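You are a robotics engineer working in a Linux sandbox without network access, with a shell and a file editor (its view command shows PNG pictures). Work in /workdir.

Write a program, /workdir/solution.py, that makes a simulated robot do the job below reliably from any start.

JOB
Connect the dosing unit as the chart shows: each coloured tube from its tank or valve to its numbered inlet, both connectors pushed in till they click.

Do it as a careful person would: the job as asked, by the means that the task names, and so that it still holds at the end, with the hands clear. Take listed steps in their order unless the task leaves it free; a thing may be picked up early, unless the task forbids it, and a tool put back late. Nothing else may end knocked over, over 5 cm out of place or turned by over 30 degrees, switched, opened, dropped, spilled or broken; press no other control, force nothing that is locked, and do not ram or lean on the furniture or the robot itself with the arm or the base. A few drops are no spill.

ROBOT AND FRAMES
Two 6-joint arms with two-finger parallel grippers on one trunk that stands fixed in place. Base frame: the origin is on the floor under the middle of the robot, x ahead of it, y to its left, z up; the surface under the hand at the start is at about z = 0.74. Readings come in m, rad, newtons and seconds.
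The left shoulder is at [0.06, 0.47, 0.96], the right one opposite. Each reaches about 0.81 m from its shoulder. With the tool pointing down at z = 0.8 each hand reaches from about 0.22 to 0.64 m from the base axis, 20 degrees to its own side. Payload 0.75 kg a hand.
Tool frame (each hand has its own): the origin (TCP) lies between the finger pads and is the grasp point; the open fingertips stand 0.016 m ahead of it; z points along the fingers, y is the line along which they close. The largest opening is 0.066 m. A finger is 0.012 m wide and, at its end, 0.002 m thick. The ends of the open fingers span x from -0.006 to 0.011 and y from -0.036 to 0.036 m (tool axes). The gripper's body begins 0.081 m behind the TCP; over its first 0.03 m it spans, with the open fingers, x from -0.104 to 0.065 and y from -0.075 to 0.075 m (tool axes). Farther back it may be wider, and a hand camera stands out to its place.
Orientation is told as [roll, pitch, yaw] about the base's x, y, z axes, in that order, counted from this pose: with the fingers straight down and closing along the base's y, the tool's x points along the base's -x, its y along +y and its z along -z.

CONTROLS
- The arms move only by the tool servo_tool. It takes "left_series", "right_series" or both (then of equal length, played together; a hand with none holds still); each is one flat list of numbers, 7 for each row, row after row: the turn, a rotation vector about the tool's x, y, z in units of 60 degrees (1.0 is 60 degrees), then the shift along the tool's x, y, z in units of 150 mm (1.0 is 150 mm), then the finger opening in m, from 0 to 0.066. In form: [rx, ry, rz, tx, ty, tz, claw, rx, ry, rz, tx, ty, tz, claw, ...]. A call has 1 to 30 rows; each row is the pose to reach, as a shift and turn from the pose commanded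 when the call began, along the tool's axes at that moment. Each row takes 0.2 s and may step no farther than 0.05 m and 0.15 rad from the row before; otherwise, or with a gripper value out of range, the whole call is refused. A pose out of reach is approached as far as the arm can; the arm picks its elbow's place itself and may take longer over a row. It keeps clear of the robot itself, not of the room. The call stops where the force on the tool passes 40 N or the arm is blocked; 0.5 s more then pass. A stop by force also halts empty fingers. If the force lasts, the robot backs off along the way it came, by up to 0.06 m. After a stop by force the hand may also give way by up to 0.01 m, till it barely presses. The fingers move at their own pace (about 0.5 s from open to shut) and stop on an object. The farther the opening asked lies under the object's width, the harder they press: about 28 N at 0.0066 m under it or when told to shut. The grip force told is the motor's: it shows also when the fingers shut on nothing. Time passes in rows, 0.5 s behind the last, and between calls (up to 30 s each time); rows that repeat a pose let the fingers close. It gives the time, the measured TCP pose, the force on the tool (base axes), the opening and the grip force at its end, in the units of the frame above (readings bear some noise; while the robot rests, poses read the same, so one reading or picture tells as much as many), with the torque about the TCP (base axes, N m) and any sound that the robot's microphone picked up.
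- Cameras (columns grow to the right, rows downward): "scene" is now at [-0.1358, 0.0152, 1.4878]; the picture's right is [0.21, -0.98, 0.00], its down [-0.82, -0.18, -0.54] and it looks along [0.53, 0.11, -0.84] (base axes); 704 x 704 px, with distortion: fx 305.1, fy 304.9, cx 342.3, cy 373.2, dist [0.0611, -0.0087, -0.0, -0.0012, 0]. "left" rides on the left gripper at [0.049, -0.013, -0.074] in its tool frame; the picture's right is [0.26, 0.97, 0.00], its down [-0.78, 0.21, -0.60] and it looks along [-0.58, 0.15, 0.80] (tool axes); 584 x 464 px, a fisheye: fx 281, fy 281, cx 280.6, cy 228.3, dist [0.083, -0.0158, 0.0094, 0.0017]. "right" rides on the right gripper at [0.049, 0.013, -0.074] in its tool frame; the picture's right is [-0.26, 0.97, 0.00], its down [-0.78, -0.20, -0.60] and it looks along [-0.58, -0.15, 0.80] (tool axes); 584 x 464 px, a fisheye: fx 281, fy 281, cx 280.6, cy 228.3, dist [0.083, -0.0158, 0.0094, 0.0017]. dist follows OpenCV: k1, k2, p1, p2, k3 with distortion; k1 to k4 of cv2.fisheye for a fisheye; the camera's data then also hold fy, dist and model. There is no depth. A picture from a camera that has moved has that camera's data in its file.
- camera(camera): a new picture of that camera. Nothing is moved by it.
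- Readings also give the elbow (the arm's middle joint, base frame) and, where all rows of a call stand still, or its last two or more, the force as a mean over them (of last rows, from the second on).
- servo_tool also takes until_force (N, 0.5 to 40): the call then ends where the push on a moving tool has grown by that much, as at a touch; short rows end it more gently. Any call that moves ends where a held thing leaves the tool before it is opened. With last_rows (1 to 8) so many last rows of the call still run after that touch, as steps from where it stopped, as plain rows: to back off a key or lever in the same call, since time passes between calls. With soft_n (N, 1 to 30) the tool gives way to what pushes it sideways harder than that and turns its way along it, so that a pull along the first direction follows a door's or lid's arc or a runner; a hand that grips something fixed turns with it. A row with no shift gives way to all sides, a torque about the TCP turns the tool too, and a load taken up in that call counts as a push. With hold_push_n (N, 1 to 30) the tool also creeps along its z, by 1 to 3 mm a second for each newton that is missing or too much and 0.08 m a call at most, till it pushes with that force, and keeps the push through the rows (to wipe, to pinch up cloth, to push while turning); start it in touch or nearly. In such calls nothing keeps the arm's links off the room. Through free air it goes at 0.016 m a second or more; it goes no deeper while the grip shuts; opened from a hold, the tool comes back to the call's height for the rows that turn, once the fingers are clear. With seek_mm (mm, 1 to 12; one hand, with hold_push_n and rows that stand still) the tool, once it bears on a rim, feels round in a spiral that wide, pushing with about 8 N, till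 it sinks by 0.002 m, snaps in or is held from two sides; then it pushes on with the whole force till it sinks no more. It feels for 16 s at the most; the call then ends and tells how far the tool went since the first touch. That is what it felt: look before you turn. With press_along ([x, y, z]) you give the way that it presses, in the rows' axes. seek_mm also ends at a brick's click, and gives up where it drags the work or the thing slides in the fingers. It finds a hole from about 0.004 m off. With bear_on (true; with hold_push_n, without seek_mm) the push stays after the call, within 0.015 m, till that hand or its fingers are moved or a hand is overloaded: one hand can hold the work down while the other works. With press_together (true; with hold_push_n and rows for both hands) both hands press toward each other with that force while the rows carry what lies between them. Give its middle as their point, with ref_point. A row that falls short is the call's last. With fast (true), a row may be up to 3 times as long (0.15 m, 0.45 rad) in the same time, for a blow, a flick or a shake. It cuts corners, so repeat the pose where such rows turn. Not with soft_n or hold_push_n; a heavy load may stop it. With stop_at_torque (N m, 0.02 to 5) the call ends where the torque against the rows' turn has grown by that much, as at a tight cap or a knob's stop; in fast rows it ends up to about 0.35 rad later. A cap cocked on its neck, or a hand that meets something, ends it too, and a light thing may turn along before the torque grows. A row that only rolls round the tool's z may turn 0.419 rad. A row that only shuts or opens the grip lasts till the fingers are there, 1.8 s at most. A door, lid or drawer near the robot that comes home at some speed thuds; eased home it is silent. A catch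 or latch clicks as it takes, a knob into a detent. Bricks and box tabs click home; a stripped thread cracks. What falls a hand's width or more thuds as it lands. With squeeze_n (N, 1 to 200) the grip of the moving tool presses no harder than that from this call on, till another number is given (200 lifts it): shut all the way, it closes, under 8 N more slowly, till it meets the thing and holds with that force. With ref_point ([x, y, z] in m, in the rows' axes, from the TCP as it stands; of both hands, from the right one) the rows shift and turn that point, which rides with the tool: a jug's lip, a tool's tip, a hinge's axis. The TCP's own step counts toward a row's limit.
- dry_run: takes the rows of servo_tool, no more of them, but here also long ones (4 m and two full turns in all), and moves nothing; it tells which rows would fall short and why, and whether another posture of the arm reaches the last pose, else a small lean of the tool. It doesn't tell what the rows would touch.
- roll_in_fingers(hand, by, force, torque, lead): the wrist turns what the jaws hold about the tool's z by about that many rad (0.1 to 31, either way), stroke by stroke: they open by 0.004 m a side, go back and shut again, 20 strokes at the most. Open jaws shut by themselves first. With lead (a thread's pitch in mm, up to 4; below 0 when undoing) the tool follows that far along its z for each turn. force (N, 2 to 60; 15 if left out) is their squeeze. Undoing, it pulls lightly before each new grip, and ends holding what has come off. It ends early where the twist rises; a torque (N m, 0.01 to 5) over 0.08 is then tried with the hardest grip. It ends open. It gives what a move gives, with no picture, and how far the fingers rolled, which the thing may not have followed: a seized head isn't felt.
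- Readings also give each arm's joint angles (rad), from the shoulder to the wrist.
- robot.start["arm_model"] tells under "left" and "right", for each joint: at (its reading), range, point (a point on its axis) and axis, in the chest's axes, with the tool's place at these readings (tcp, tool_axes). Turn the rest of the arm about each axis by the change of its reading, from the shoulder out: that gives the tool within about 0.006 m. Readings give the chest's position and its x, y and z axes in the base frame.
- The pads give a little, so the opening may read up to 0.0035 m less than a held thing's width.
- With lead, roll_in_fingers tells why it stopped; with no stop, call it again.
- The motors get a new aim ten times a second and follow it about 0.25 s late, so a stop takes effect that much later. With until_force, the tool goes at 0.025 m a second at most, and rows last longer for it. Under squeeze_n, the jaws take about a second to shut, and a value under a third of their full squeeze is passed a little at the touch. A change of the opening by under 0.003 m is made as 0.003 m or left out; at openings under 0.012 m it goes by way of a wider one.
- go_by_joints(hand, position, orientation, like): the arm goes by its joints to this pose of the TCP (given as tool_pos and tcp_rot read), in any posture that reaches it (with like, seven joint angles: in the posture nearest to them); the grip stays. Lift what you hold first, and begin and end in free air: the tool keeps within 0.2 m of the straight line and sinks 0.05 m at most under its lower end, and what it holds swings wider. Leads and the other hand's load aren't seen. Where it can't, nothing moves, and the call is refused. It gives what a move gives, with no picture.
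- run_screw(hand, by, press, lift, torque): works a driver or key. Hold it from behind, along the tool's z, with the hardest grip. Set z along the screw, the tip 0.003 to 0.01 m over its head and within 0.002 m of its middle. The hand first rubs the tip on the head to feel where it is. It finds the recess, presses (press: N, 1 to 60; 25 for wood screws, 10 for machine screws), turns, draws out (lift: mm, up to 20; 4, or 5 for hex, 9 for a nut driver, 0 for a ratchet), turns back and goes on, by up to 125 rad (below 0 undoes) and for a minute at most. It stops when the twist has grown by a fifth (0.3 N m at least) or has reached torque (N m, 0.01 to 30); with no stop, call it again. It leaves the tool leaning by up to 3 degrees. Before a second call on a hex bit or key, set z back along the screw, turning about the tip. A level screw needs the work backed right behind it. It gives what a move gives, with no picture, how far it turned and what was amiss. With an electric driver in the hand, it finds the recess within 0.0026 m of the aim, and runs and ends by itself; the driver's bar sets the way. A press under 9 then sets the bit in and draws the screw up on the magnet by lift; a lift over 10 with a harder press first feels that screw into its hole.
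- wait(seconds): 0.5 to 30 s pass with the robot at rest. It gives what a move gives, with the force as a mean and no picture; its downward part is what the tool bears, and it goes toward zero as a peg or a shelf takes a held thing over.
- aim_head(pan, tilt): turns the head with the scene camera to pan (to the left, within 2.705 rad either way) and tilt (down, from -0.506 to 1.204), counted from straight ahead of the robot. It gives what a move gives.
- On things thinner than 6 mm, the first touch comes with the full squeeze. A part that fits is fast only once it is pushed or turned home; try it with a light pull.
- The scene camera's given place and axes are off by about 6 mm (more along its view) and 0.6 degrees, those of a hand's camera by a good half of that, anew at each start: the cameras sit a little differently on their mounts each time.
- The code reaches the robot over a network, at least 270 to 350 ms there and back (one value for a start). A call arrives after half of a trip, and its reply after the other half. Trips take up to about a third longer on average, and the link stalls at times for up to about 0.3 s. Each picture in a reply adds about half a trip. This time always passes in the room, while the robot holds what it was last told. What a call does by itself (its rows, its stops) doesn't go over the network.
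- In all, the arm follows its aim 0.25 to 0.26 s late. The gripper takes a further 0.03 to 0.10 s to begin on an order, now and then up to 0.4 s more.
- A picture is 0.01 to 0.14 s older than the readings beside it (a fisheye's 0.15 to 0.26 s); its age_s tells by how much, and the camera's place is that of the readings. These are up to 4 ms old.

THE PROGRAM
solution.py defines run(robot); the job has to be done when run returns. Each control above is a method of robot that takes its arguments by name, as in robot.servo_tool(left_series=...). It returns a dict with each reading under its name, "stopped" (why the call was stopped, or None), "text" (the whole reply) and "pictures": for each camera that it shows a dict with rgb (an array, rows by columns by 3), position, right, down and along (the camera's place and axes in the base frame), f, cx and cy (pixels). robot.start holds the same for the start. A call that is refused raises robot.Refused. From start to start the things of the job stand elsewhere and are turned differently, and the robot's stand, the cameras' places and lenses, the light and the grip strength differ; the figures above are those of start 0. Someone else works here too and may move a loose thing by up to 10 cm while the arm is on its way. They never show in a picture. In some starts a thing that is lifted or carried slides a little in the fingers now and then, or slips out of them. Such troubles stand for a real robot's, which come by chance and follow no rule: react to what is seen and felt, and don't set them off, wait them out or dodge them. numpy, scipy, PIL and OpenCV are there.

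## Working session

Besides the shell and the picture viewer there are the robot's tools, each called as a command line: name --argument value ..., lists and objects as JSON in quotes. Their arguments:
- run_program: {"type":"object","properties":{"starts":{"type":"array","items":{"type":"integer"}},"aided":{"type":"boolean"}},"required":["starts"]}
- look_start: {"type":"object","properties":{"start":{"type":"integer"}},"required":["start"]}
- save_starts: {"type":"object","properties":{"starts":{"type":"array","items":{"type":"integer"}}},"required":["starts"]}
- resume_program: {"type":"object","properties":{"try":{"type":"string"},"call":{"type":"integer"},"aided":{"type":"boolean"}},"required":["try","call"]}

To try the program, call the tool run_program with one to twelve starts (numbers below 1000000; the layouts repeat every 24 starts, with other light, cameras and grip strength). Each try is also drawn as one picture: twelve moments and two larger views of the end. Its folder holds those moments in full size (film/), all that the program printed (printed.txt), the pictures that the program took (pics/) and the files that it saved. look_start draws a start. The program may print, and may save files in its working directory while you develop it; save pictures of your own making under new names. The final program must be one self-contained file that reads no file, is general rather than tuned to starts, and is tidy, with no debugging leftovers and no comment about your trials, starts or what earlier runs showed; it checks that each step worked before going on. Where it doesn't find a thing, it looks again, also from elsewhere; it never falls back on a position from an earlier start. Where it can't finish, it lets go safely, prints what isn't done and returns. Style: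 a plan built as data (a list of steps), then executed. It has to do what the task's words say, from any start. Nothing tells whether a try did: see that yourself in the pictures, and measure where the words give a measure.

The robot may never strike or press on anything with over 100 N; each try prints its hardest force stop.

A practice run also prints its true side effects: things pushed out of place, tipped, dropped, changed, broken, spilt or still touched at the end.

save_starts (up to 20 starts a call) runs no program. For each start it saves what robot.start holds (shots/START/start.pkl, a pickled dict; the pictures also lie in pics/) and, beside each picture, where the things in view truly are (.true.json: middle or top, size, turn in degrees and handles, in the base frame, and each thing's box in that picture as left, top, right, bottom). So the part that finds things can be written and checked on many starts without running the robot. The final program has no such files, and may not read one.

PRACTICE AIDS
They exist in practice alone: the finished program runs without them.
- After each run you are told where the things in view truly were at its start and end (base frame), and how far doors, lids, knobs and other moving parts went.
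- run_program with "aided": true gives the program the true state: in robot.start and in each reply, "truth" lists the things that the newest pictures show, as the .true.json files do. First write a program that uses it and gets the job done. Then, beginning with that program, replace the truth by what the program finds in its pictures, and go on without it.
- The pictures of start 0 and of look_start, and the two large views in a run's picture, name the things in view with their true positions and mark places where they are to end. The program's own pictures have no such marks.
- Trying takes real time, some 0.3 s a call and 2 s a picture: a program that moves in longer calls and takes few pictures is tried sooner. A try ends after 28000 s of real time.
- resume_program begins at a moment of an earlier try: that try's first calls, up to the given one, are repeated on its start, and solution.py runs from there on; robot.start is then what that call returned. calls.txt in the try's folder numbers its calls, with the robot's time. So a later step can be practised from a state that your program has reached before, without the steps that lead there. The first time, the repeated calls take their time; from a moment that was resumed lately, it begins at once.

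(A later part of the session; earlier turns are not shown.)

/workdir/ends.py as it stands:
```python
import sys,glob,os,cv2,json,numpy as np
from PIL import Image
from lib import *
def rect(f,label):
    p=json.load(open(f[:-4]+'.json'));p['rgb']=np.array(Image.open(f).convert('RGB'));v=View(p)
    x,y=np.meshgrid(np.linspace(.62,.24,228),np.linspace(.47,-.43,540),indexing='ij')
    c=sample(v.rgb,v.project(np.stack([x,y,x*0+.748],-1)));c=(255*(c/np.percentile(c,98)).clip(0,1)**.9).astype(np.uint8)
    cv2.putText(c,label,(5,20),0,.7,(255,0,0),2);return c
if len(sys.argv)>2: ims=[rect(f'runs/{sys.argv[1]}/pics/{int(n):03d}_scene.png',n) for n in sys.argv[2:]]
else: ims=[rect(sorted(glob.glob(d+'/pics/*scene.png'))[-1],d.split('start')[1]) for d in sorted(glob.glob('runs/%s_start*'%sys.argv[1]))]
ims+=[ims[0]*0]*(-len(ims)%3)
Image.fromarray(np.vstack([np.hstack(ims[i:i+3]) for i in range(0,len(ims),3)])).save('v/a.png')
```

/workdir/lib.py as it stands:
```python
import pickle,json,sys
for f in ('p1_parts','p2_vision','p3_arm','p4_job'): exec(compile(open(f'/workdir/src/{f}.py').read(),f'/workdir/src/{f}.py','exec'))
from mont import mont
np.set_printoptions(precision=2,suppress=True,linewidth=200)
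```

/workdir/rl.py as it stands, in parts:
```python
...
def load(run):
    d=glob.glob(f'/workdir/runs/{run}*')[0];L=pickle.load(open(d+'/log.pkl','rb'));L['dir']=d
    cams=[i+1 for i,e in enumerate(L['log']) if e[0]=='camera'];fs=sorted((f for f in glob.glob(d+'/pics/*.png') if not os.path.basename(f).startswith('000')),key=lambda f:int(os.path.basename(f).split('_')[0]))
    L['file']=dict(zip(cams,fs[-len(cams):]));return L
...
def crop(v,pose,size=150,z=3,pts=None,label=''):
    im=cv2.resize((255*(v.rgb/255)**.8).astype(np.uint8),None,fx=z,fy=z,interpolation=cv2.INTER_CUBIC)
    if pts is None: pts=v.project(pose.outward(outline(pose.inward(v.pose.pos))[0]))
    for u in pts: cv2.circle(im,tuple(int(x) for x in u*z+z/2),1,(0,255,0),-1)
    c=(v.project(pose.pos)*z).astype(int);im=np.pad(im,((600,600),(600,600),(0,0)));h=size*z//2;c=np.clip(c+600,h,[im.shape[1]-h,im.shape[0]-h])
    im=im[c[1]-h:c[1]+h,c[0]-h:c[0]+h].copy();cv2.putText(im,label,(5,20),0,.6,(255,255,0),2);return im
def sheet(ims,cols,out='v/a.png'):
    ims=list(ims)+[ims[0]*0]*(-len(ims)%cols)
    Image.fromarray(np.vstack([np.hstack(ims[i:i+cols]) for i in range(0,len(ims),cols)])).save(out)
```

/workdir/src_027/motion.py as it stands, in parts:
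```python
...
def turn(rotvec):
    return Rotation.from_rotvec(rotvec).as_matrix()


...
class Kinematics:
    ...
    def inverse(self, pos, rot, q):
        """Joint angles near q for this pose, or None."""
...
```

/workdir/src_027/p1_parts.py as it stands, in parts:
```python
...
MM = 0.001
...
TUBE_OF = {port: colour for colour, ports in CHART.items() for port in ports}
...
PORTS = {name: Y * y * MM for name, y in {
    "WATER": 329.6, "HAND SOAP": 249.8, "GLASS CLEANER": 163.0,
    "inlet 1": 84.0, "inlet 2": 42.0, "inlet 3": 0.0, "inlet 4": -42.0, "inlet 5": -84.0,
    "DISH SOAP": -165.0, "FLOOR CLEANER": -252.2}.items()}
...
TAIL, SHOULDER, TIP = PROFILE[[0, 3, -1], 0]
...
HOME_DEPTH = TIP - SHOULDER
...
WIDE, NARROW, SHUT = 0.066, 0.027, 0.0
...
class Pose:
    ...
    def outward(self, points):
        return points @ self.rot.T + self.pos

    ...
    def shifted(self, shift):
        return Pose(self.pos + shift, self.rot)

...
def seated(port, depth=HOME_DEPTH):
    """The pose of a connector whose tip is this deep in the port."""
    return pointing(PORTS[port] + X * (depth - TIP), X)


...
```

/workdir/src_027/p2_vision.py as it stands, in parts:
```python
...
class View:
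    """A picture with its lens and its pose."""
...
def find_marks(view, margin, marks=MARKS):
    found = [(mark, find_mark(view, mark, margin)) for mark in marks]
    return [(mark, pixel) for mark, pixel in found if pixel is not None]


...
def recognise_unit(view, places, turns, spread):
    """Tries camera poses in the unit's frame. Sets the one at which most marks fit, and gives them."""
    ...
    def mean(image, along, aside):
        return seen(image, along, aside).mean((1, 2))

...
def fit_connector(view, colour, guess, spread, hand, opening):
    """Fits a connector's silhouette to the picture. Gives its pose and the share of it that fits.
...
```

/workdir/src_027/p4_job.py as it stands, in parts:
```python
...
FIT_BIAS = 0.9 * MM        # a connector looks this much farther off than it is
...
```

run_program --starts '[112,113,114,115,116,117,118,119,120,121,122,123]' --aided false

```text
start 112: the program ran to its end; ended at 987 s after 610 calls; force stops 3, the hardest at 43 N; side effects: none; picture: runs/027_start112/film.png
truly, at the start (base frame, m): green tube middle [0.32, -0.21, 0.743]; green connector middle [0.453, -0.196, 0.748], turned -100.0 degrees; green connector middle [0.441, -0.267, 0.748], turned -100.0 degrees; pink tube middle [0.307, 0.098, 0.745]; pink connector middle [0.407, 0.188, 0.748], turned -64.0 degrees; pink connector middle [0.435, 0.124, 0.748], turned -63.0 degrees; blue tube middle [0.294, 0.275, 0.743]; blue connector middle [0.411, 0.339, 0.748], turned -77.0 degrees; blue connector middle [0.427, 0.268, 0.748], turned -77.0 degrees; yellow tube middle [0.292, -0.044, 0.745]; yellow connector middle [0.414, -0.05, 0.748], turned -111.0 degrees; yellow connector middle [0.414, -0.115,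 0.748], turned -108.0 degrees; purple tube middle [0.292, 0.047, 0.745]; purple connector middle [0.429, 0.053, 0.749], turned -102.0 degrees; purple connector middle [0.407, -0.006, 0.748], turned -99.0 degrees; cup peg middle [0.416, -0.431, 0.792], turned -90.0 degrees
truly, at the end (base frame, m): green tube middle [0.395, -0.135, 0.763]; green connector middle [0.513, -0.037, 0.786], turned -89.0 degrees; green connector middle [0.513, -0.247, 0.786], turned -91.0 degrees; pink tube middle [0.411, 0.132, 0.762]; pink connector middle [0.513, 0.255, 0.786], turned -89.0 degrees; pink connector middle [0.511, 0.005, 0.786], turned -90.0 degrees; blue tube middle [0.4, 0.213, 0.762]; blue connector middle [0.513, 0.335, 0.786], turned -90.0 degrees; blue connector middle [0.513, 0.089, 0.786], turned -90.0 degrees; yellow tube middle [0.412, -0.015, 0.77]; yellow connector middle [0.512, 0.048, 0.786], turned -91.0 degrees; yellow connector middle [0.513, -0.16, 0.786], turned -91.0 degrees; purple tube middle [0.404, 0.026, 0.764]; purple connector middle [0.513, 0.168, 0.786], turned -90.0 degrees; purple connector middle [0.513, -0.079, 0.786], turned -90.0 degrees; cup peg middle [0.416, -0.431, 0.792], turned -90.0 degrees
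Setback: the blue connector does not click into WATER.
Setback: the yellow connector does not click into inlet 2.
Setback: the right arm stopped in row 6 (right hand): the force on the tool passed its limit at 40 N (the readings are from after the stop).
Setback: the right arm stopped in row 4 (right hand): the force on the tool passed its limit at 43 N (the readings are from after the stop).
Setback: the purple connector is not where it was seen.
Setback: the left arm stopped in row 14 (left hand): the force on the tool passed its limit at 40 N (the readings are from after the stop).
All tubes are connected as the chart shows.

start 113: the program ran to its end; ended at 734 s after 457 calls; force stops 0; side effects: none; picture: runs/027_start113/film.png
truly, at the start (base frame, m): green tube middle [0.312, -0.22, 0.743]; green connector middle [0.445, -0.222, 0.748], turned -107.0 degrees; green connector middle [0.424, -0.291, 0.748], turned -107.0 degrees; pink tube middle [0.304, 0.151, 0.743]; pink connector middle [0.424, 0.21, 0.748], turned -80.0 degrees; pink connector middle [0.437, 0.139, 0.748], turned -80.0 degrees; blue tube middle [0.301, 0.292, 0.743]; blue connector middle [0.427, 0.336, 0.748], turned -86.0 degrees; blue connector middle [0.431, 0.264, 0.748], turned -86.0 degrees; yellow tube middle [0.302, -0.049, 0.746]; yellow connector middle [0.433, -0.058, 0.749], turned -111.0 degrees; yellow connector middle [0.411, -0.128, 0.748], turned -109.0 degrees; purple tube middle [0.295, 0.019, 0.743]; purple connector middle [0.412, 0.081, 0.748], turned -78.0 degrees; purple connector middle [0.429, 0.011, 0.748], turned -79.0 degrees; return spring middle [0.386, 0.51, 0.751], turned -90.0 degrees
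truly, at the end (base frame, m): green tube middle [0.396, -0.152, 0.762]; green connector middle [0.513, -0.037, 0.786], turned -89.0 degrees; green connector middle [0.513, -0.247, 0.786], turned -90.0 degrees; pink tube middle [0.406, 0.148, 0.763]; pink connector middle [0.513, 0.255, 0.786], turned -90.0 degrees; pink connector middle [0.513, 0.006, 0.786], turned -91.0 degrees; blue tube middle [0.403, 0.196, 0.766]; blue connector middle [0.513, 0.335, 0.786], turned -89.0 degrees; blue connector middle [0.513, 0.089, 0.786], turned -90.0 degrees; yellow tube middle [0.395, -0.061, 0.761]; yellow connector middle [0.513, 0.047, 0.786], turned -90.0 degrees; yellow connector middle [0.513, -0.16, 0.786], turned -90.0 degrees; purple tube middle [0.4, 0.037, 0.764]; purple connector middle [0.513, 0.168, 0.786], turned -89.0 degrees; purple connector middle [0.513, -0.079, 0.786], turned -90.0 degrees; cup peg middle [0.416, -0.431, 0.792], turned -90.0 degrees
Setback: the green connector does not click into inlet 4.
All tubes are connected as the chart shows.

start 114: the program ran to its end; ended at 562 s after 391 calls; force stops 0; side effects: none; picture: runs/027_start114/film.png
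truly, at the start (base frame, m): green tube middle [0.344, -0.251, 0.743]; green connector middle [0.474, -0.225, 0.748], turned -95.0 degrees; green connector middle [0.468, -0.297, 0.748], turned -95.0 degrees; pink tube middle [0.266, 0.15, 0.743]; pink connector middle [0.396, 0.18, 0.748], turned -93.0 degrees; pink connector middle [0.392, 0.108, 0.748], turned -93.0 degrees; blue tube middle [0.337, 0.402, 0.743]; blue connector middle [0.466, 0.368, 0.748], turned -121.0 degrees; blue connector middle [0.429, 0.306, 0.748], turned -121.0 degrees; yellow tube middle [0.295, -0.121, 0.743]; yellow connector middle [0.418, -0.07, 0.748], turned -83.0 degrees; yellow connector middle [0.427, -0.142, 0.748], turned -83.0 degrees; purple tube middle [0.32, 0.034, 0.743]; purple connector middle [0.451, 0.056, 0.748], turned -96.0 degrees; purple connector middle [0.443, -0.015, 0.748], turned -96.0 degrees; cup peg middle [0.416, -0.431, 0.792], turned -90.0 degrees
truly, at the end (base frame, m): green tube middle [0.395, -0.144, 0.763]; green connector middle [0.513, -0.037, 0.786], turned -90.0 degrees; green connector middle [0.513, -0.247, 0.786], turned -90.0 degrees; pink tube middle [0.4, 0.131, 0.764]; pink connector middle [0.513, 0.255, 0.786], turned -90.0 degrees; pink connector middle [0.513, 0.006, 0.786], turned -91.0 degrees; blue tube middle [0.399, 0.211, 0.766]; blue connector middle [0.512, 0.335, 0.786], turned -89.0 degrees; blue connector middle [0.513, 0.089, 0.786], turned -91.0 degrees; yellow tube middle [0.394, -0.058, 0.763]; yellow connector middle [0.513, 0.047, 0.786], turned -90.0 degrees; yellow connector middle [0.513, -0.16, 0.786], turned -90.0 degrees; purple tube middle [0.399, 0.046, 0.766]; purple connector middle [0.513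, 0.168, 0.786], turned -89.0 degrees; purple connector middle [0.513, -0.078, 0.786], turned -92.0 degrees; cup peg middle [0.416, -0.431, 0.792], turned -90.0 degrees
All tubes are connected as the chart shows.

start 115: the program ran to its end; ended at 566 s after 390 calls; force stops 0; side effects: none; picture: runs/027_start115/film.png
truly, at the start (base frame, m): green tube middle [0.346, -0.256, 0.743]; green connector middle [0.47, -0.206, 0.748], turned -84.0 degrees; green connector middle [0.478, -0.278, 0.748], turned -84.0 degrees; pink tube middle [0.278, 0.116, 0.743]; pink connector middle [0.382, 0.199, 0.748], turned -67.0 degrees; pink connector middle [0.41, 0.132, 0.748], turned -67.0 degrees; blue tube middle [0.33, 0.325, 0.743]; blue connector middle [0.452, 0.378, 0.748], turned -82.0 degrees; blue connector middle [0.462, 0.307, 0.748], turned -82.0 degrees; yellow tube middle [0.299, -0.07, 0.746]; yellow connector middle [0.433, -0.07, 0.748], turned -106.0 degrees; yellow connector middle [0.414, -0.133, 0.748], turned -103.0 degrees; purple tube middle [0.276, 0.003, 0.743]; purple connector middle [0.393, 0.068, 0.748], turned -76.0 degrees; purple connector middle [0.404, 0.009, 0.748], turned -71.0 degrees; cup peg middle [0.416, -0.431, 0.792], turned -90.0 degrees
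truly, at the end (base frame, m): green tube middle [0.394, -0.143, 0.763]; green connector middle [0.513, -0.037, 0.786], turned -89.0 degrees; green connector middle [0.513, -0.247, 0.786], turned -90.0 degrees; pink tube middle [0.4, 0.129, 0.764]; pink connector middle [0.513, 0.255, 0.786], turned -90.0 degrees; pink connector middle [0.513, 0.005, 0.786], turned -90.0 degrees; blue tube middle [0.399, 0.212, 0.764]; blue connector middle [0.513, 0.335, 0.786], turned -90.0 degrees; blue connector middle [0.513, 0.089, 0.786], turned -91.0 degrees; yellow tube middle [0.394, -0.057, 0.763]; yellow connector middle [0.513, 0.047, 0.786], turned -89.0 degrees; yellow connector middle [0.513, -0.16, 0.786], turned -90.0 degrees; purple tube middle [0.399, 0.044, 0.766]; purple connector middle [0.513, 0.168, 0.786], turned -90.0 degrees; purple connector middle [0.513, -0.079, 0.786], turned -90.0 degrees; cup peg middle [0.416, -0.431, 0.792], turned -90.0 degrees
All tubes are connected as the chart shows.

start 116: the program ran to its end; ended at 597 s after 400 calls; force stops 0; side effects: none; picture: runs/027_start116/film.png
truly, at the start (base frame, m): green tube middle [0.307, -0.318, 0.743]; green connector middle [0.403, -0.226, 0.748], turned -62.0 degrees; green connector middle [0.437, -0.29, 0.748], turned -62.0 degrees; pink tube middle [0.266, 0.105, 0.745]; pink connector middle [0.363, 0.188, 0.748], turned -67.0 degrees; pink connector middle [0.404, 0.125, 0.749], turned -69.0 degrees; blue tube middle [0.276, 0.223, 0.743]; blue connector middle [0.375, 0.313, 0.748], turned -60.0 degrees; blue connector middle [0.406, 0.249, 0.748], turned -64.0 degrees; yellow tube middle [0.323, -0.142, 0.743]; yellow connector middle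 [0.43, -0.063, 0.748], turned -69.0 degrees; yellow connector middle [0.456, -0.13, 0.748], turned -69.0 degrees; purple tube middle [0.292, 0.038, 0.745]; purple connector middle [0.418, 0.07, 0.748], turned -92.0 degrees; purple connector middle [0.422, 0.002, 0.748], turned -90.0 degrees; cup peg middle [0.416, -0.431, 0.792], turned -90.0 degrees
truly, at the end (base frame, m): green tube middle [0.394, -0.142, 0.764]; green connector middle [0.513, -0.037, 0.786], turned -90.0 degrees; green connector middle [0.513, -0.247, 0.786], turned -90.0 degrees; pink tube middle [0.401, 0.127, 0.764]; pink connector middle [0.513, 0.255, 0.786], turned -90.0 degrees; pink connector middle [0.513, 0.005, 0.786], turned -91.0 degrees; blue tube middle [0.399, 0.212, 0.764]; blue connector middle [0.513, 0.335, 0.786], turned -89.0 degrees; blue connector middle [0.513, 0.089, 0.786], turned -91.0 degrees; yellow tube middle [0.394, -0.056, 0.762]; yellow connector middle [0.513, 0.047, 0.786], turned -90.0 degrees; yellow connector middle [0.513, -0.16, 0.786], turned -90.0 degrees; purple tube middle [0.4, 0.046, 0.763]; purple connector middle [0.513, 0.168, 0.786], turned -90.0 degrees; purple connector middle [0.513, -0.079, 0.786], turned -90.0 degrees; cup peg middle [0.416, -0.431, 0.792], turned -90.0 degrees
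All tubes are connected as the chart shows.

start 117: the program ran to its end; ended at 603 s after 408 calls; force stops 0; side effects: none; picture: runs/027_start117/film.png
truly, at the start (base frame, m): green tube middle [0.311, -0.248, 0.743]; green connector middle [0.44, -0.282, 0.748], turned -120.0 degrees; green connector middle [0.403, -0.344, 0.748], turned -121.0 degrees; pink tube middle [0.27, 0.035, 0.743]; pink connector middle [0.394, 0.086, 0.748], turned -83.0 degrees; pink connector middle [0.402, 0.014, 0.748], turned -83.0 degrees; blue tube middle [0.322, 0.212, 0.743]; blue connector middle [0.455, 0.224, 0.748], turned -101.0 degrees; blue connector middle [0.441, 0.153, 0.748], turned -101.0 degrees; yellow tube middle [0.268, -0.166, 0.745]; yellow connector middle [0.402, -0.144, 0.748], turned -94.0 degrees; yellow connector middle [0.389, -0.217, 0.748], turned -97.0 degrees; purple tube middle [0.33, -0.071, 0.743]; purple connector middle [0.457, -0.036, 0.748], turned -89.0 degrees; purple connector middle [0.459, -0.108, 0.748], turned -89.0 degrees
truly, at the end (base frame, m): green tube middle [0.394, -0.244, 0.763]; green connector middle [0.513, -0.137, 0.786], turned -90.0 degrees; green connector middle [0.513, -0.347, 0.786], turned -90.0 degrees; pink tube middle [0.401, 0.026, 0.764]; pink connector middle [0.513, 0.155, 0.786], turned -90.0 degrees; pink connector middle [0.513, -0.095, 0.786], turned -90.0 degrees; blue tube middle [0.399, 0.113, 0.764]; blue connector middle [0.513, 0.235, 0.786], turned -90.0 degrees; blue connector middle [0.513, -0.01, 0.786], turned -92.0 degrees; yellow tube middle [0.394, -0.159, 0.762]; yellow connector middle [0.513, -0.053, 0.786], turned -89.0 degrees; yellow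 connector middle [0.513, -0.26, 0.786], turned -90.0 degrees; purple tube middle [0.399, -0.056, 0.765]; purple connector middle [0.513, 0.068, 0.786], turned -89.0 degrees; purple connector middle [0.513, -0.179, 0.786], turned -91.0 degrees; push cap middle [0.306, 0.43, 0.758], turned -90.0 degrees
All tubes are connected as the chart shows.

start 118: the program ran to its end; ended at 690 s after 450 calls; force stops 0; side effects: none; picture: runs/027_start118/film.png
truly, at the start (base frame, m): green tube middle [0.327, -0.315, 0.743]; green connector middle [0.455, -0.281, 0.748], turned -91.0 degrees; green connector middle [0.454, -0.353, 0.748], turned -91.0 degrees; pink tube middle [0.285, 0.127, 0.743]; pink connector middle [0.418, 0.134, 0.748], turned -103.0 degrees; pink connector middle [0.402, 0.063, 0.748], turned -103.0 degrees; blue tube middle [0.294, 0.259, 0.743]; blue connector middle [0.422, 0.296, 0.748], turned -90.0 degrees; blue connector middle [0.422, 0.224, 0.748], turned -90.0 degrees; yellow tube middle [0.281, -0.176, 0.743]; yellow connector middle [0.397, -0.11, 0.748], turned -76.0 degrees; yellow connector middle [0.414, -0.18, 0.748], turned -76.0 degrees; purple tube middle [0.289, -0.006, 0.743]; purple connector middle [0.421, 0.005, 0.748], turned -101.0 degrees; purple connector middle [0.408, -0.066, 0.748], turned -101.0 degrees; cup peg middle [0.416, -0.481, 0.792], turned -90.0 degrees
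truly, at the end (base frame, m): green tube middle [0.394, -0.192, 0.763]; green connector middle [0.513, -0.087, 0.786], turned -89.0 degrees; green connector middle [0.513, -0.297, 0.786], turned -90.0 degrees; pink tube middle [0.4, 0.079, 0.763]; pink connector middle [0.513, 0.205, 0.786], turned -90.0 degrees; pink connector middle [0.513, -0.045, 0.786], turned -90.0 degrees; blue tube middle [0.4, 0.164, 0.763]; blue connector middle [0.513, 0.285, 0.786], turned -90.0 degrees; blue connector middle [0.513, 0.039, 0.786], turned -90.0 degrees; yellow tube middle [0.394, -0.107, 0.764]; yellow connector middle [0.513, -0.003, 0.786], turned -89.0 degrees; yellow connector middle [0.513, -0.21, 0.786], turned -90.0 degrees; purple tube middle [0.4, -0.004, 0.763]; purple connector middle [0.513, 0.118, 0.786], turned -90.0 degrees; purple connector middle [0.513, -0.129, 0.786], turned -90.0 degrees; push cap middle [0.306, 0.48, 0.758], turned -90.0 degrees
Setback: the right arm stopped in row 6 (right hand): the held thing left the tool.
Setback: the green connector does not click into FLOOR CLEANER.
All tubes are connected as the chart shows.

start 119: the program ran to its end; ended at 766 s after 472 calls; force stops 0; side effects: none; picture: runs/027_start119/film.png
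truly, at the start (base frame, m): green tube middle [0.333, -0.306, 0.743]; green connector middle [0.439, -0.225, 0.748], turned -68.0 degrees; green connector middle [0.465, -0.292, 0.748], turned -68.0 degrees; pink tube middle [0.288, 0.106, 0.744]; pink connector middle [0.39, 0.192, 0.748], turned -65.0 degrees; pink connector middle [0.421, 0.126, 0.749], turned -66.0 degrees; blue tube middle [0.336, 0.228, 0.743]; blue connector middle [0.425, 0.321, 0.748], turned -54.0 degrees; blue connector middle [0.468, 0.263, 0.748], turned -54.0 degrees; yellow tube middle [0.309, -0.125, 0.743]; yellow connector middle [0.422, -0.054, 0.748], turned -73.0 degrees; yellow connector middle [0.442, -0.123, 0.748], turned -73.0 degrees; purple tube middle [0.286, 0.075, 0.745]; purple connector middle [0.438, 0.063, 0.748], turned -102.0 degrees; purple connector middle [0.366, -0.019, 0.748], turned -116.0 degrees; post cap middle [0.296, -0.42, 0.749], turned -90.0 degrees
truly, at the end (base frame, m): green tube middle [0.395, -0.146, 0.762]; green connector middle [0.513, -0.037, 0.786], turned -89.0 degrees; green connector middle [0.513, -0.247, 0.786], turned -90.0 degrees; pink tube middle [0.427, 0.106, 0.778]; pink connector middle [0.513, 0.005, 0.786], turned 90.0 degrees; pink connector middle [0.513, 0.255, 0.786], turned 91.0 degrees; blue tube middle [0.4, 0.217, 0.761]; blue connector middle [0.513, 0.335, 0.786], turned -89.0 degrees; blue connector middle [0.513, 0.089, 0.786], turned -90.0 degrees; yellow tube middle [0.424, -0.012, 0.775]; yellow connector middle [0.513, 0.047, 0.786], turned -90.0 degrees; yellow connector middle [0.513, -0.16, 0.786], turned -91.0 degrees; purple tube middle [0.457, 0.029, 0.78]; purple connector middle [0.513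, 0.168, 0.786], turned -89.0 degrees; purple connector middle [0.513, -0.079, 0.786], turned -90.0 degrees; cup peg middle [0.416, -0.431, 0.792], turned -90.0 degrees
Setback: the purple connector does not show in the fingers.
All tubes are connected as the chart shows.

start 120: the program ran to its end; ended at 573 s after 387 calls; force stops 0; side effects: none; picture: runs/027_start120/film.png
truly, at the start (base frame, m): green tube middle [0.308, -0.241, 0.743]; green connector middle [0.439, -0.217, 0.748], turned -95.0 degrees; green connector middle [0.432, -0.289, 0.748], turned -95.0 degrees; pink tube middle [0.335, 0.17, 0.743]; pink connector middle [0.466, 0.193, 0.748], turned -96.0 degrees; pink connector middle [0.459, 0.121, 0.748], turned -96.0 degrees; blue tube middle [0.322, 0.347, 0.743]; blue connector middle [0.455, 0.347, 0.748], turned -106.0 degrees; blue connector middle [0.435, 0.277, 0.748], turned -106.0 degrees; yellow tube middle [0.337, -0.13, 0.743]; yellow connector middle [0.465, -0.096, 0.748], turned -91.0 degrees; yellow connector middle [0.464, -0.168, 0.748], turned -91.0 degrees; purple tube middle [0.322, 0.029, 0.743]; purple connector middle [0.45, 0.067, 0.748], turned -89.0 degrees; purple connector middle [0.451, -0.005, 0.748], turned -89.0 degrees; cup peg middle [0.416, -0.431, 0.792], turned -90.0 degrees
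truly, at the end (base frame, m): green tube middle [0.395, -0.141, 0.762]; green connector middle [0.513, -0.037, 0.786], turned -90.0 degrees; green connector middle [0.513, -0.247, 0.786], turned -91.0 degrees; pink tube middle [0.4, 0.131, 0.764]; pink connector middle [0.513, 0.255, 0.786], turned -90.0 degrees; pink connector middle [0.513, 0.006, 0.786], turned -91.0 degrees; blue tube middle [0.399, 0.214, 0.763]; blue connector middle [0.513, 0.335, 0.786], turned -89.0 degrees; blue connector middle [0.513, 0.089, 0.786], turned -90.0 degrees; yellow tube middle [0.394, -0.058, 0.763]; yellow connector middle [0.512, 0.047, 0.786], turned -89.0 degrees; yellow connector middle [0.513, -0.16, 0.786], turned -90.0 degrees; purple tube middle [0.4, 0.043, 0.764]; purple connector middle [0.513, 0.168, 0.786], turned -90.0 degrees; purple connector middle [0.513, -0.079, 0.786], turned -90.0 degrees; cup peg middle [0.416, -0.431, 0.792], turned -90.0 degrees
All tubes are connected as the chart shows.

start 121: the program ran to its end; ended at 657 s after 438 calls; force stops 0; side effects: none; picture: runs/027_start121/film.png
truly, at the start (base frame, m): green tube middle [0.336, -0.211, 0.745]; green connector middle [0.467, -0.215, 0.748], turned -104.0 degrees; green connector middle [0.453, -0.272, 0.748], turned -104.0 degrees; pink tube middle [0.307, 0.223, 0.743]; pink connector middle [0.44, 0.212, 0.748], turned -110.0 degrees; pink connector middle [0.415, 0.145, 0.748], turned -110.0 degrees; blue tube middle [0.263, 0.354, 0.743]; blue connector middle [0.394, 0.328, 0.748], turned -117.0 degrees; blue connector middle [0.361, 0.264, 0.748], turned -117.0 degrees; yellow tube middle [0.334, -0.125, 0.745]; yellow connector middle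 [0.454, -0.063, 0.748], turned -76.0 degrees; yellow connector middle [0.465, -0.135, 0.748], turned -80.0 degrees; purple tube middle [0.283, 0.057, 0.743]; purple connector middle [0.416, 0.068, 0.748], turned -101.0 degrees; purple connector middle [0.402, -0.003, 0.748], turned -101.0 degrees
truly, at the end (base frame, m): green tube middle [0.398, -0.125, 0.763]; green connector middle [0.513, -0.037, 0.786], turned -90.0 degrees; green connector middle [0.513, -0.247, 0.786], turned -91.0 degrees; pink tube middle [0.401, 0.13, 0.761]; pink connector middle [0.513, 0.255, 0.786], turned -89.0 degrees; pink connector middle [0.513, 0.005, 0.786], turned -91.0 degrees; blue tube middle [0.4, 0.211, 0.762]; blue connector middle [0.513, 0.335, 0.786], turned -90.0 degrees; blue connector middle [0.513, 0.089, 0.786], turned -90.0 degrees; yellow tube middle [0.397, -0.075, 0.766]; yellow connector middle [0.513, 0.047, 0.786], turned -89.0 degrees; yellow connector middle [0.513, -0.16, 0.786], turned -90.0 degrees; purple tube middle [0.4, 0.046, 0.764]; purple connector middle [0.513, 0.168, 0.786], turned -89.0 degrees; purple connector middle [0.513, -0.079, 0.786], turned -90.0 degrees; cup peg middle [0.416, -0.431, 0.792], turned -90.0 degrees
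All tubes are connected as the chart shows.

start 122: the program ran to its end; ended at 604 s after 407 calls; force stops 0; side effects: none; picture: runs/027_start122/film.png
truly, at the start (base frame, m): green tube middle [0.328, -0.411, 0.743]; green connector middle [0.445, -0.348, 0.748], turned -77.0 degrees; green connector middle [0.461, -0.418, 0.748], turned -77.0 degrees; pink tube middle [0.329, 0.061, 0.746]; pink connector middle [0.459, 0.075, 0.748], turned -100.0 degrees; pink connector middle [0.453, 0.007, 0.748], turned -100.0 degrees; blue tube middle [0.317, 0.172, 0.745]; blue connector middle [0.421, 0.267, 0.748], turned -62.0 degrees; blue connector middle [0.438, 0.197, 0.748], turned -57.0 degrees; yellow tube middle [0.327, -0.227, 0.743]; yellow connector middle [0.457, -0.197, 0.748], turned -93.0 degrees; yellow connector middle [0.454, -0.269, 0.748], turned -93.0 degrees; purple tube middle [0.295, -0.06, 0.743]; purple connector middle [0.428, -0.052, 0.748], turned -102.0 degrees; purple connector middle [0.413, -0.122, 0.748], turned -102.0 degrees; return spring middle [0.386, 0.41, 0.751], turned -90.0 degrees
truly, at the end (base frame, m): green tube middle [0.395, -0.24, 0.762]; green connector middle [0.513, -0.137, 0.786], turned -90.0 degrees; green connector middle [0.513, -0.346, 0.786], turned -91.0 degrees; pink tube middle [0.4, 0.03, 0.764]; pink connector middle [0.513, 0.155, 0.786], turned -90.0 degrees; pink connector middle [0.513, -0.095, 0.786], turned -90.0 degrees; blue tube middle [0.4, 0.113, 0.762]; blue connector middle [0.513, 0.235, 0.786], turned -90.0 degrees; blue connector middle [0.513, -0.01, 0.786], turned -91.0 degrees; yellow tube middle [0.393, -0.16, 0.764]; yellow connector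 middle [0.513, -0.053, 0.786], turned -90.0 degrees; yellow connector middle [0.512, -0.26, 0.786], turned -90.0 degrees; purple tube middle [0.4, -0.053, 0.763]; purple connector middle [0.513, 0.068, 0.786], turned -90.0 degrees; purple connector middle [0.513, -0.179, 0.786], turned -90.0 degrees; push cap middle [0.306, 0.43, 0.758], turned -90.0 degrees
All tubes are connected as the chart shows.

start 123: the program ran to its end; ended at 640 s after 428 calls; force stops 0; side effects: none; picture: runs/027_start123/film.png
truly, at the start (base frame, m): green tube middle [0.332, -0.306, 0.743]; green connector middle [0.415, -0.203, 0.748], turned -55.0 degrees; green connector middle [0.457, -0.261, 0.748], turned -55.0 degrees; pink tube middle [0.348, 0.233, 0.743]; pink connector middle [0.479, 0.197, 0.748], turned -118.0 degrees; pink connector middle [0.439, 0.138, 0.748], turned -122.0 degrees; blue tube middle [0.297, 0.389, 0.743]; blue connector middle [0.429, 0.361, 0.748], turned -113.0 degrees; blue connector middle [0.404, 0.335, 0.748], turned -99.0 degrees; yellow tube middle [0.341, -0.027, 0.745]; yellow connector middle [0.472, -0.055, 0.748], turned -118.0 degrees; yellow connector middle [0.438, -0.117, 0.748], turned -116.0 degrees; purple tube middle [0.332, 0.025, 0.744]; purple connector middle [0.45, 0.071, 0.748], turned -85.0 degrees; purple connector middle [0.468, 0.005, 0.749], turned -85.0 degrees; cup peg middle [0.416, -0.431, 0.792], turned -90.0 degrees
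truly, at the end (base frame, m): green tube middle [0.395, -0.141, 0.762]; green connector middle [0.513, -0.037, 0.786], turned -90.0 degrees; green connector middle [0.513, -0.247, 0.786], turned -90.0 degrees; pink tube middle [0.4, 0.131, 0.764]; pink connector middle [0.512, 0.255, 0.786], turned -90.0 degrees; pink connector middle [0.513, 0.006, 0.786], turned -91.0 degrees; blue tube middle [0.4, 0.211, 0.764]; blue connector middle [0.513, 0.335, 0.786], turned -90.0 degrees; blue connector middle [0.513, 0.089, 0.786], turned -90.0 degrees; yellow tube middle [0.394, -0.056, 0.762]; yellow connector middle [0.513, 0.047, 0.786], turned -89.0 degrees; yellow connector middle [0.513, -0.16, 0.786], turned -90.0 degrees; purple tube middle [0.4, 0.042, 0.763]; purple connector middle [0.513, 0.168, 0.786], turned -90.0 degrees; purple connector middle [0.513, -0.079, 0.786], turned -90.0 degrees; cup peg middle [0.416, -0.431, 0.792], turned -90.0 degrees
All tubes are connected as the chart shows.
```

```bash
cd /workdir; n=$(ls runs/027_start112/pics | grep scene.png | cut -c1-3 | tail -n +3 | tr '\n' ' '); echo $n; python ends.py 027_start112 $n; cp v/a.png v/b.png; python ends.py 027
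```

```text
034 085 116 157 197 240 275 311 347 353 369 425 462 478 500 516 550 556 605 633 659
```

View /workdir/v/b.png

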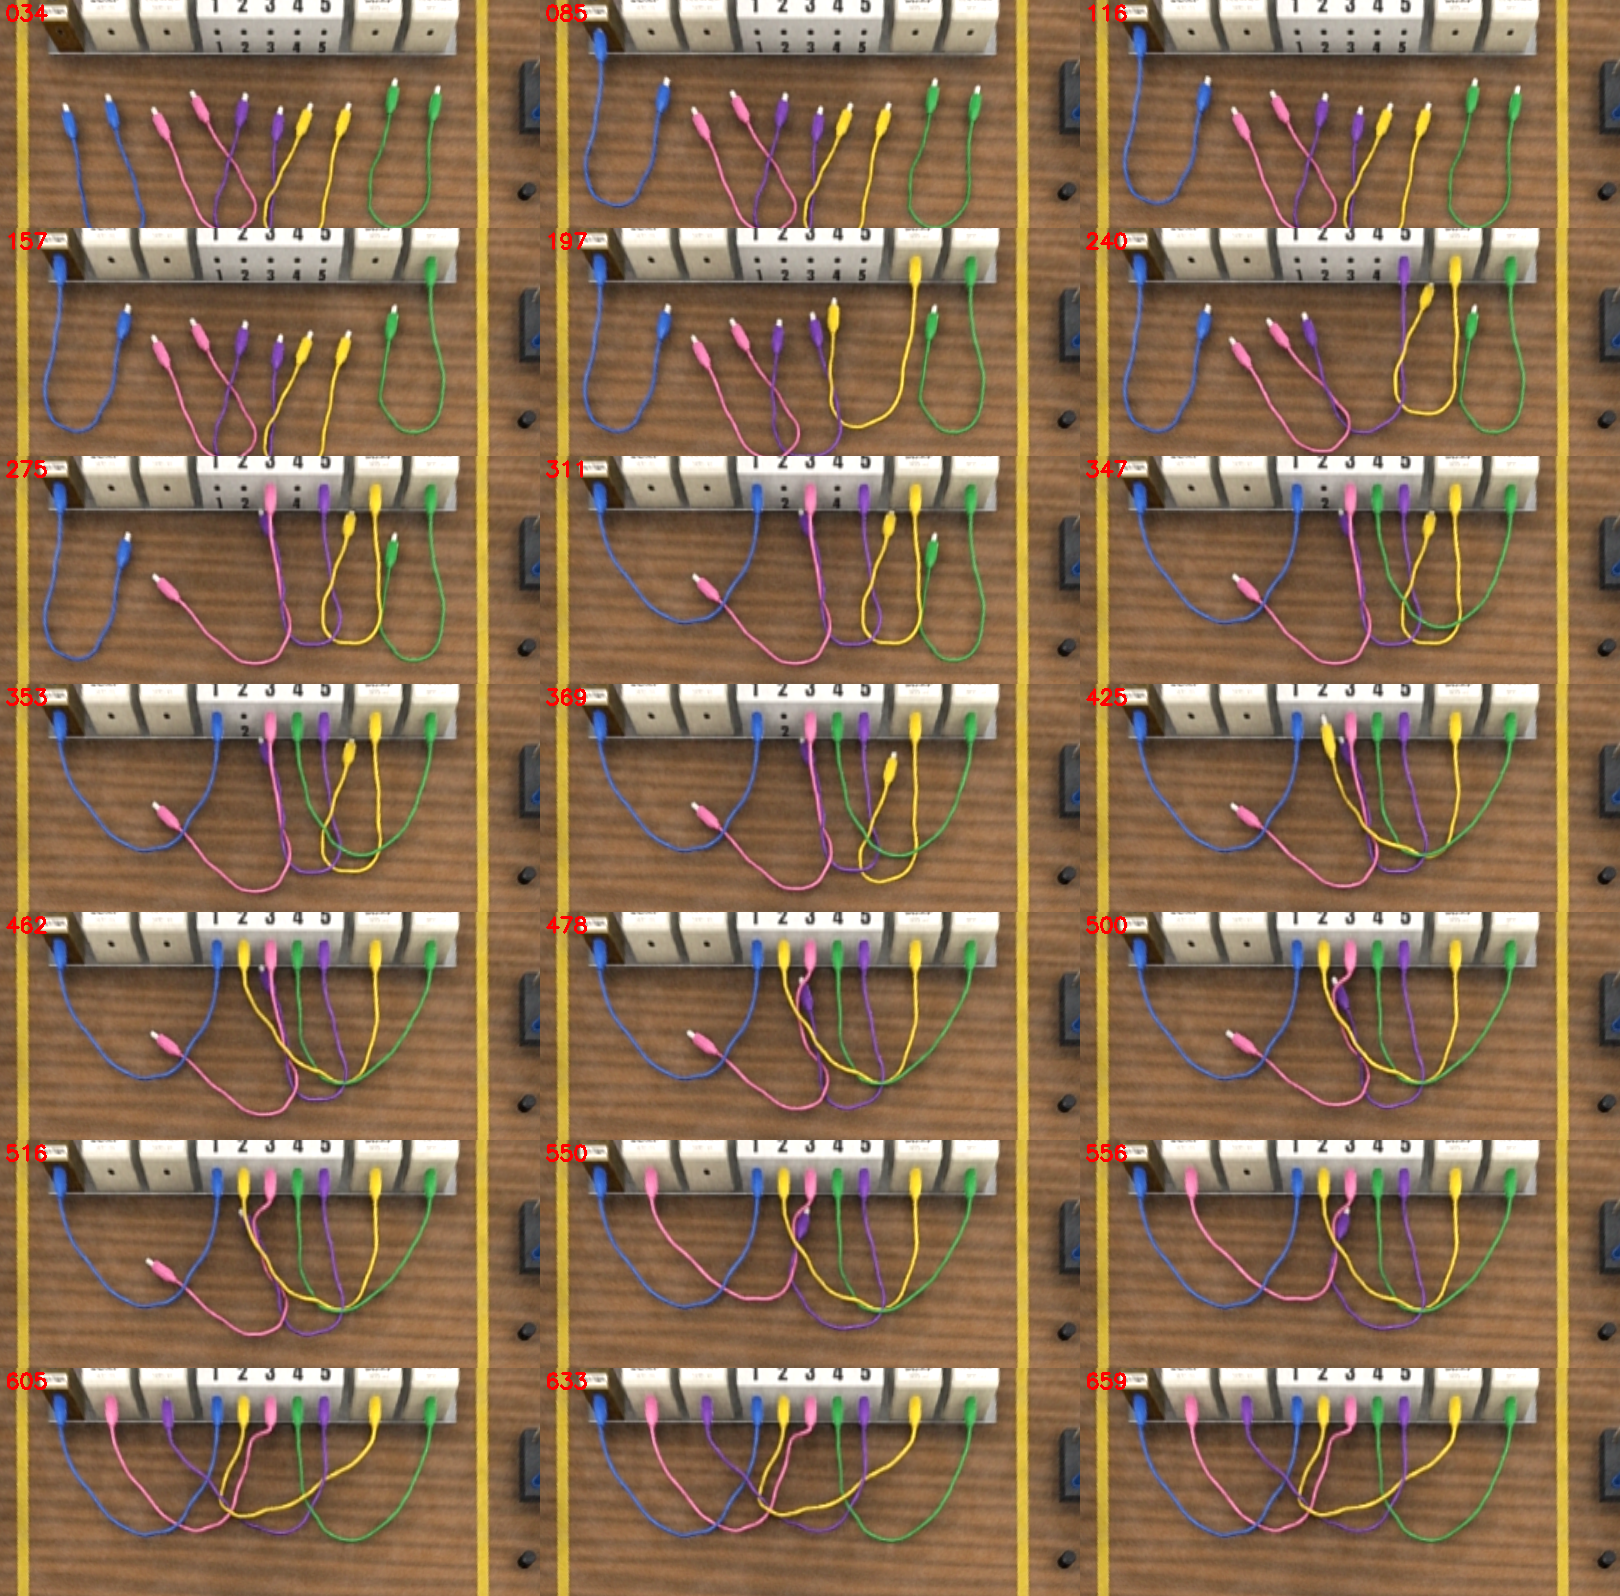

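View /workdir/v/a.png

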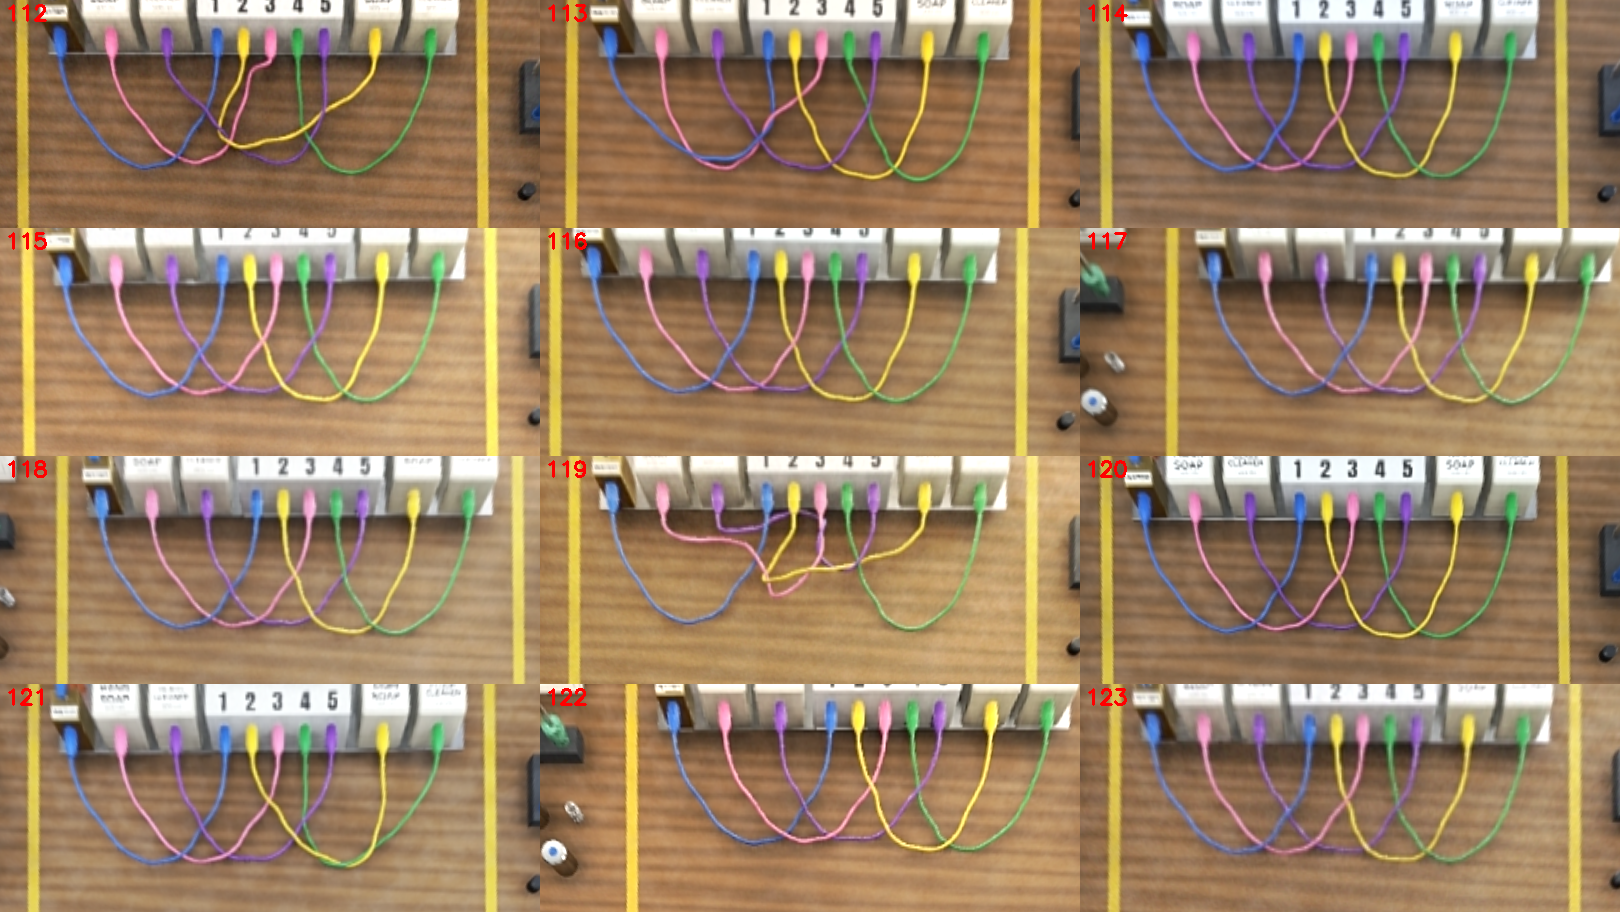

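```bash
cd /workdir && cat > t39.py <<'E'
from rl import *
rows=[]
for d in sorted(glob.glob('runs/02[3-5]_start*')):
    L=pickle.load(open(d+'/log.pkl','rb'))
    for f in L['fits']:
        if f['tag']=='seat' and f['truth'] is not None:
            p=Pose(*f['pose']);t=f['truth']['centre']
            if abs(t[2]-.786)<.002 and abs(t[1]-f['origin'][1]-PORTS[f['port']][1])<.003:
                rows.append(((p.outward(X*TIP)[0]+FIT_BIAS-HOME_DEPTH)*1e3,t[0],f['q'],os.path.basename(d),f['n'],f['port']))
a=np.array([r[:3] for r in rows])
for x in np.unique(a[:,1]):
    s=a[(a[:,1]==x)&(a[:,2]>.6)];print(x,len(s),(a[:,1]==x).sum(),s[:,0].mean().round(2) if len(s) else '',s[:,0].std().round(2) if len(s) else '',np.sort(s[:,0])[:12],np.sort(s[:,0])[-3:])
E
python t39.py; ls runs/027_start112/pics | grep png | awk -F_ '$1>=600' | tr '\n' ' '
```

```text
0.506 1 1 -6.28 0.0 [-6.28] [-6.28]
0.51 1 1 -2.72 0.0 [-2.72] [-2.72]
0.511 5 5 -1.92 0.19 [-2.21 -2.03 -1.92 -1.76 -1.66] [-1.92 -1.76 -1.66]
0.512 33 33 -0.54 0.46 [-1.42 -1.37 -1.22 -1.16 -1.13 -1.11 -0.9  -0.88 -0.84 -0.83 -0.72 -0.7 ] [0.02 0.1  0.45]
0.513 637 637 0.18 0.34 [-1.02 -1.01 -0.99 -0.84 -0.8  -0.73 -0.73 -0.71 -0.69 -0.69 -0.63 -0.62] [0.99 1.06 1.19]
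602_left.png 605_scene.png 608_left.png 610_left.png 612_left.png 630_left.png 633_scene.png 636_left.png 638_left.png 640_left.png 642_left.png 644_left.png 646_left.png 651_right.png 653_right.png 655_right.png 657_right.png 659_scene.png 
```

```bash
cd /workdir && cat > t40.py <<'E'
from rl import *
def seat(f,ports,y0=.005):
    p=json.load(open(f[:-4]+'.json'));p['rgb']=np.array(Image.open(f).convert('RGB'));v=View(p)
    v.pose=v.told.shifted(-np.array([.5259,y0,.7856]))
    sw=turn(np.radians(list(itertools.product(np.arange(-10,10.1,1.0),repeat=3))))
    import lib
    found=recognise_unit(v,np.tile(v.pose.pos,(len(sw),1)),sw@v.pose.rot,(0.015,0.05))
    found=find_marks(v,4)
    side=f.split('_')[-1][:-4];s=1 if side=='left' else -1
    mount=Pose(np.array([.049,-.013*s,-.074]),Rotation.from_matrix(np.array([[.26*s,.97,0],[-.78,.21*s,-.6],[-.58,.15*s,.8]]).T).as_matrix())
    hand=v.pose@mount.inverse();out=[]
    for port in ports:
        pose,q=max((fit_connector(v,TUBE_OF[port],seated(port,d),(4*MM,.5*MM,.5*MM,.03,.02),hand,NARROW) for d in(HOME_DEPTH,11*MM)),key=lambda x:x[1])
        out.append('%s %.2f q%.2f'%(port,(pose.outward(X*TIP)[0]+FIT_BIAS-HOME_DEPTH)*1e3,q))
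        if port=='inlet 3': im=crop(v,pose,200,2,label=f[-13:])
    print(f,len(found),out);return im
ims=[seat('runs/027_start112/pics/%s.png'%n,['inlet 1','inlet 2','inlet 3','inlet 4']) for n in('642_left','644_left','646_left','651_right')]
sheet(ims,4)
E
python t40.py
```

```text
runs/027_start112/pics/642_left.png 0 ['inlet 1 -2.85 q1.00', 'inlet 2 -1.39 q1.00', 'inlet 3 0.35 q1.00', 'inlet 4 3.62 q0.95']
runs/027_start112/pics/644_left.png 0 ['inlet 1 -5.89 q0.93', 'inlet 2 -4.15 q0.96', 'inlet 3 -1.57 q0.99', 'inlet 4 1.46 q0.92']
runs/027_start112/pics/646_left.png 0 ['inlet 1 -6.31 q0.89', 'inlet 2 -4.31 q0.90', 'inlet 3 -2.59 q1.00', 'inlet 4 0.95 q0.89']
runs/027_start112/pics/651_right.png 0 ['inlet 1 -14.44 q0.98', 'inlet 2 -10.66 q1.00', 'inlet 3 -5.74 q1.00', 'inlet 4 1.98 q0.98']
```

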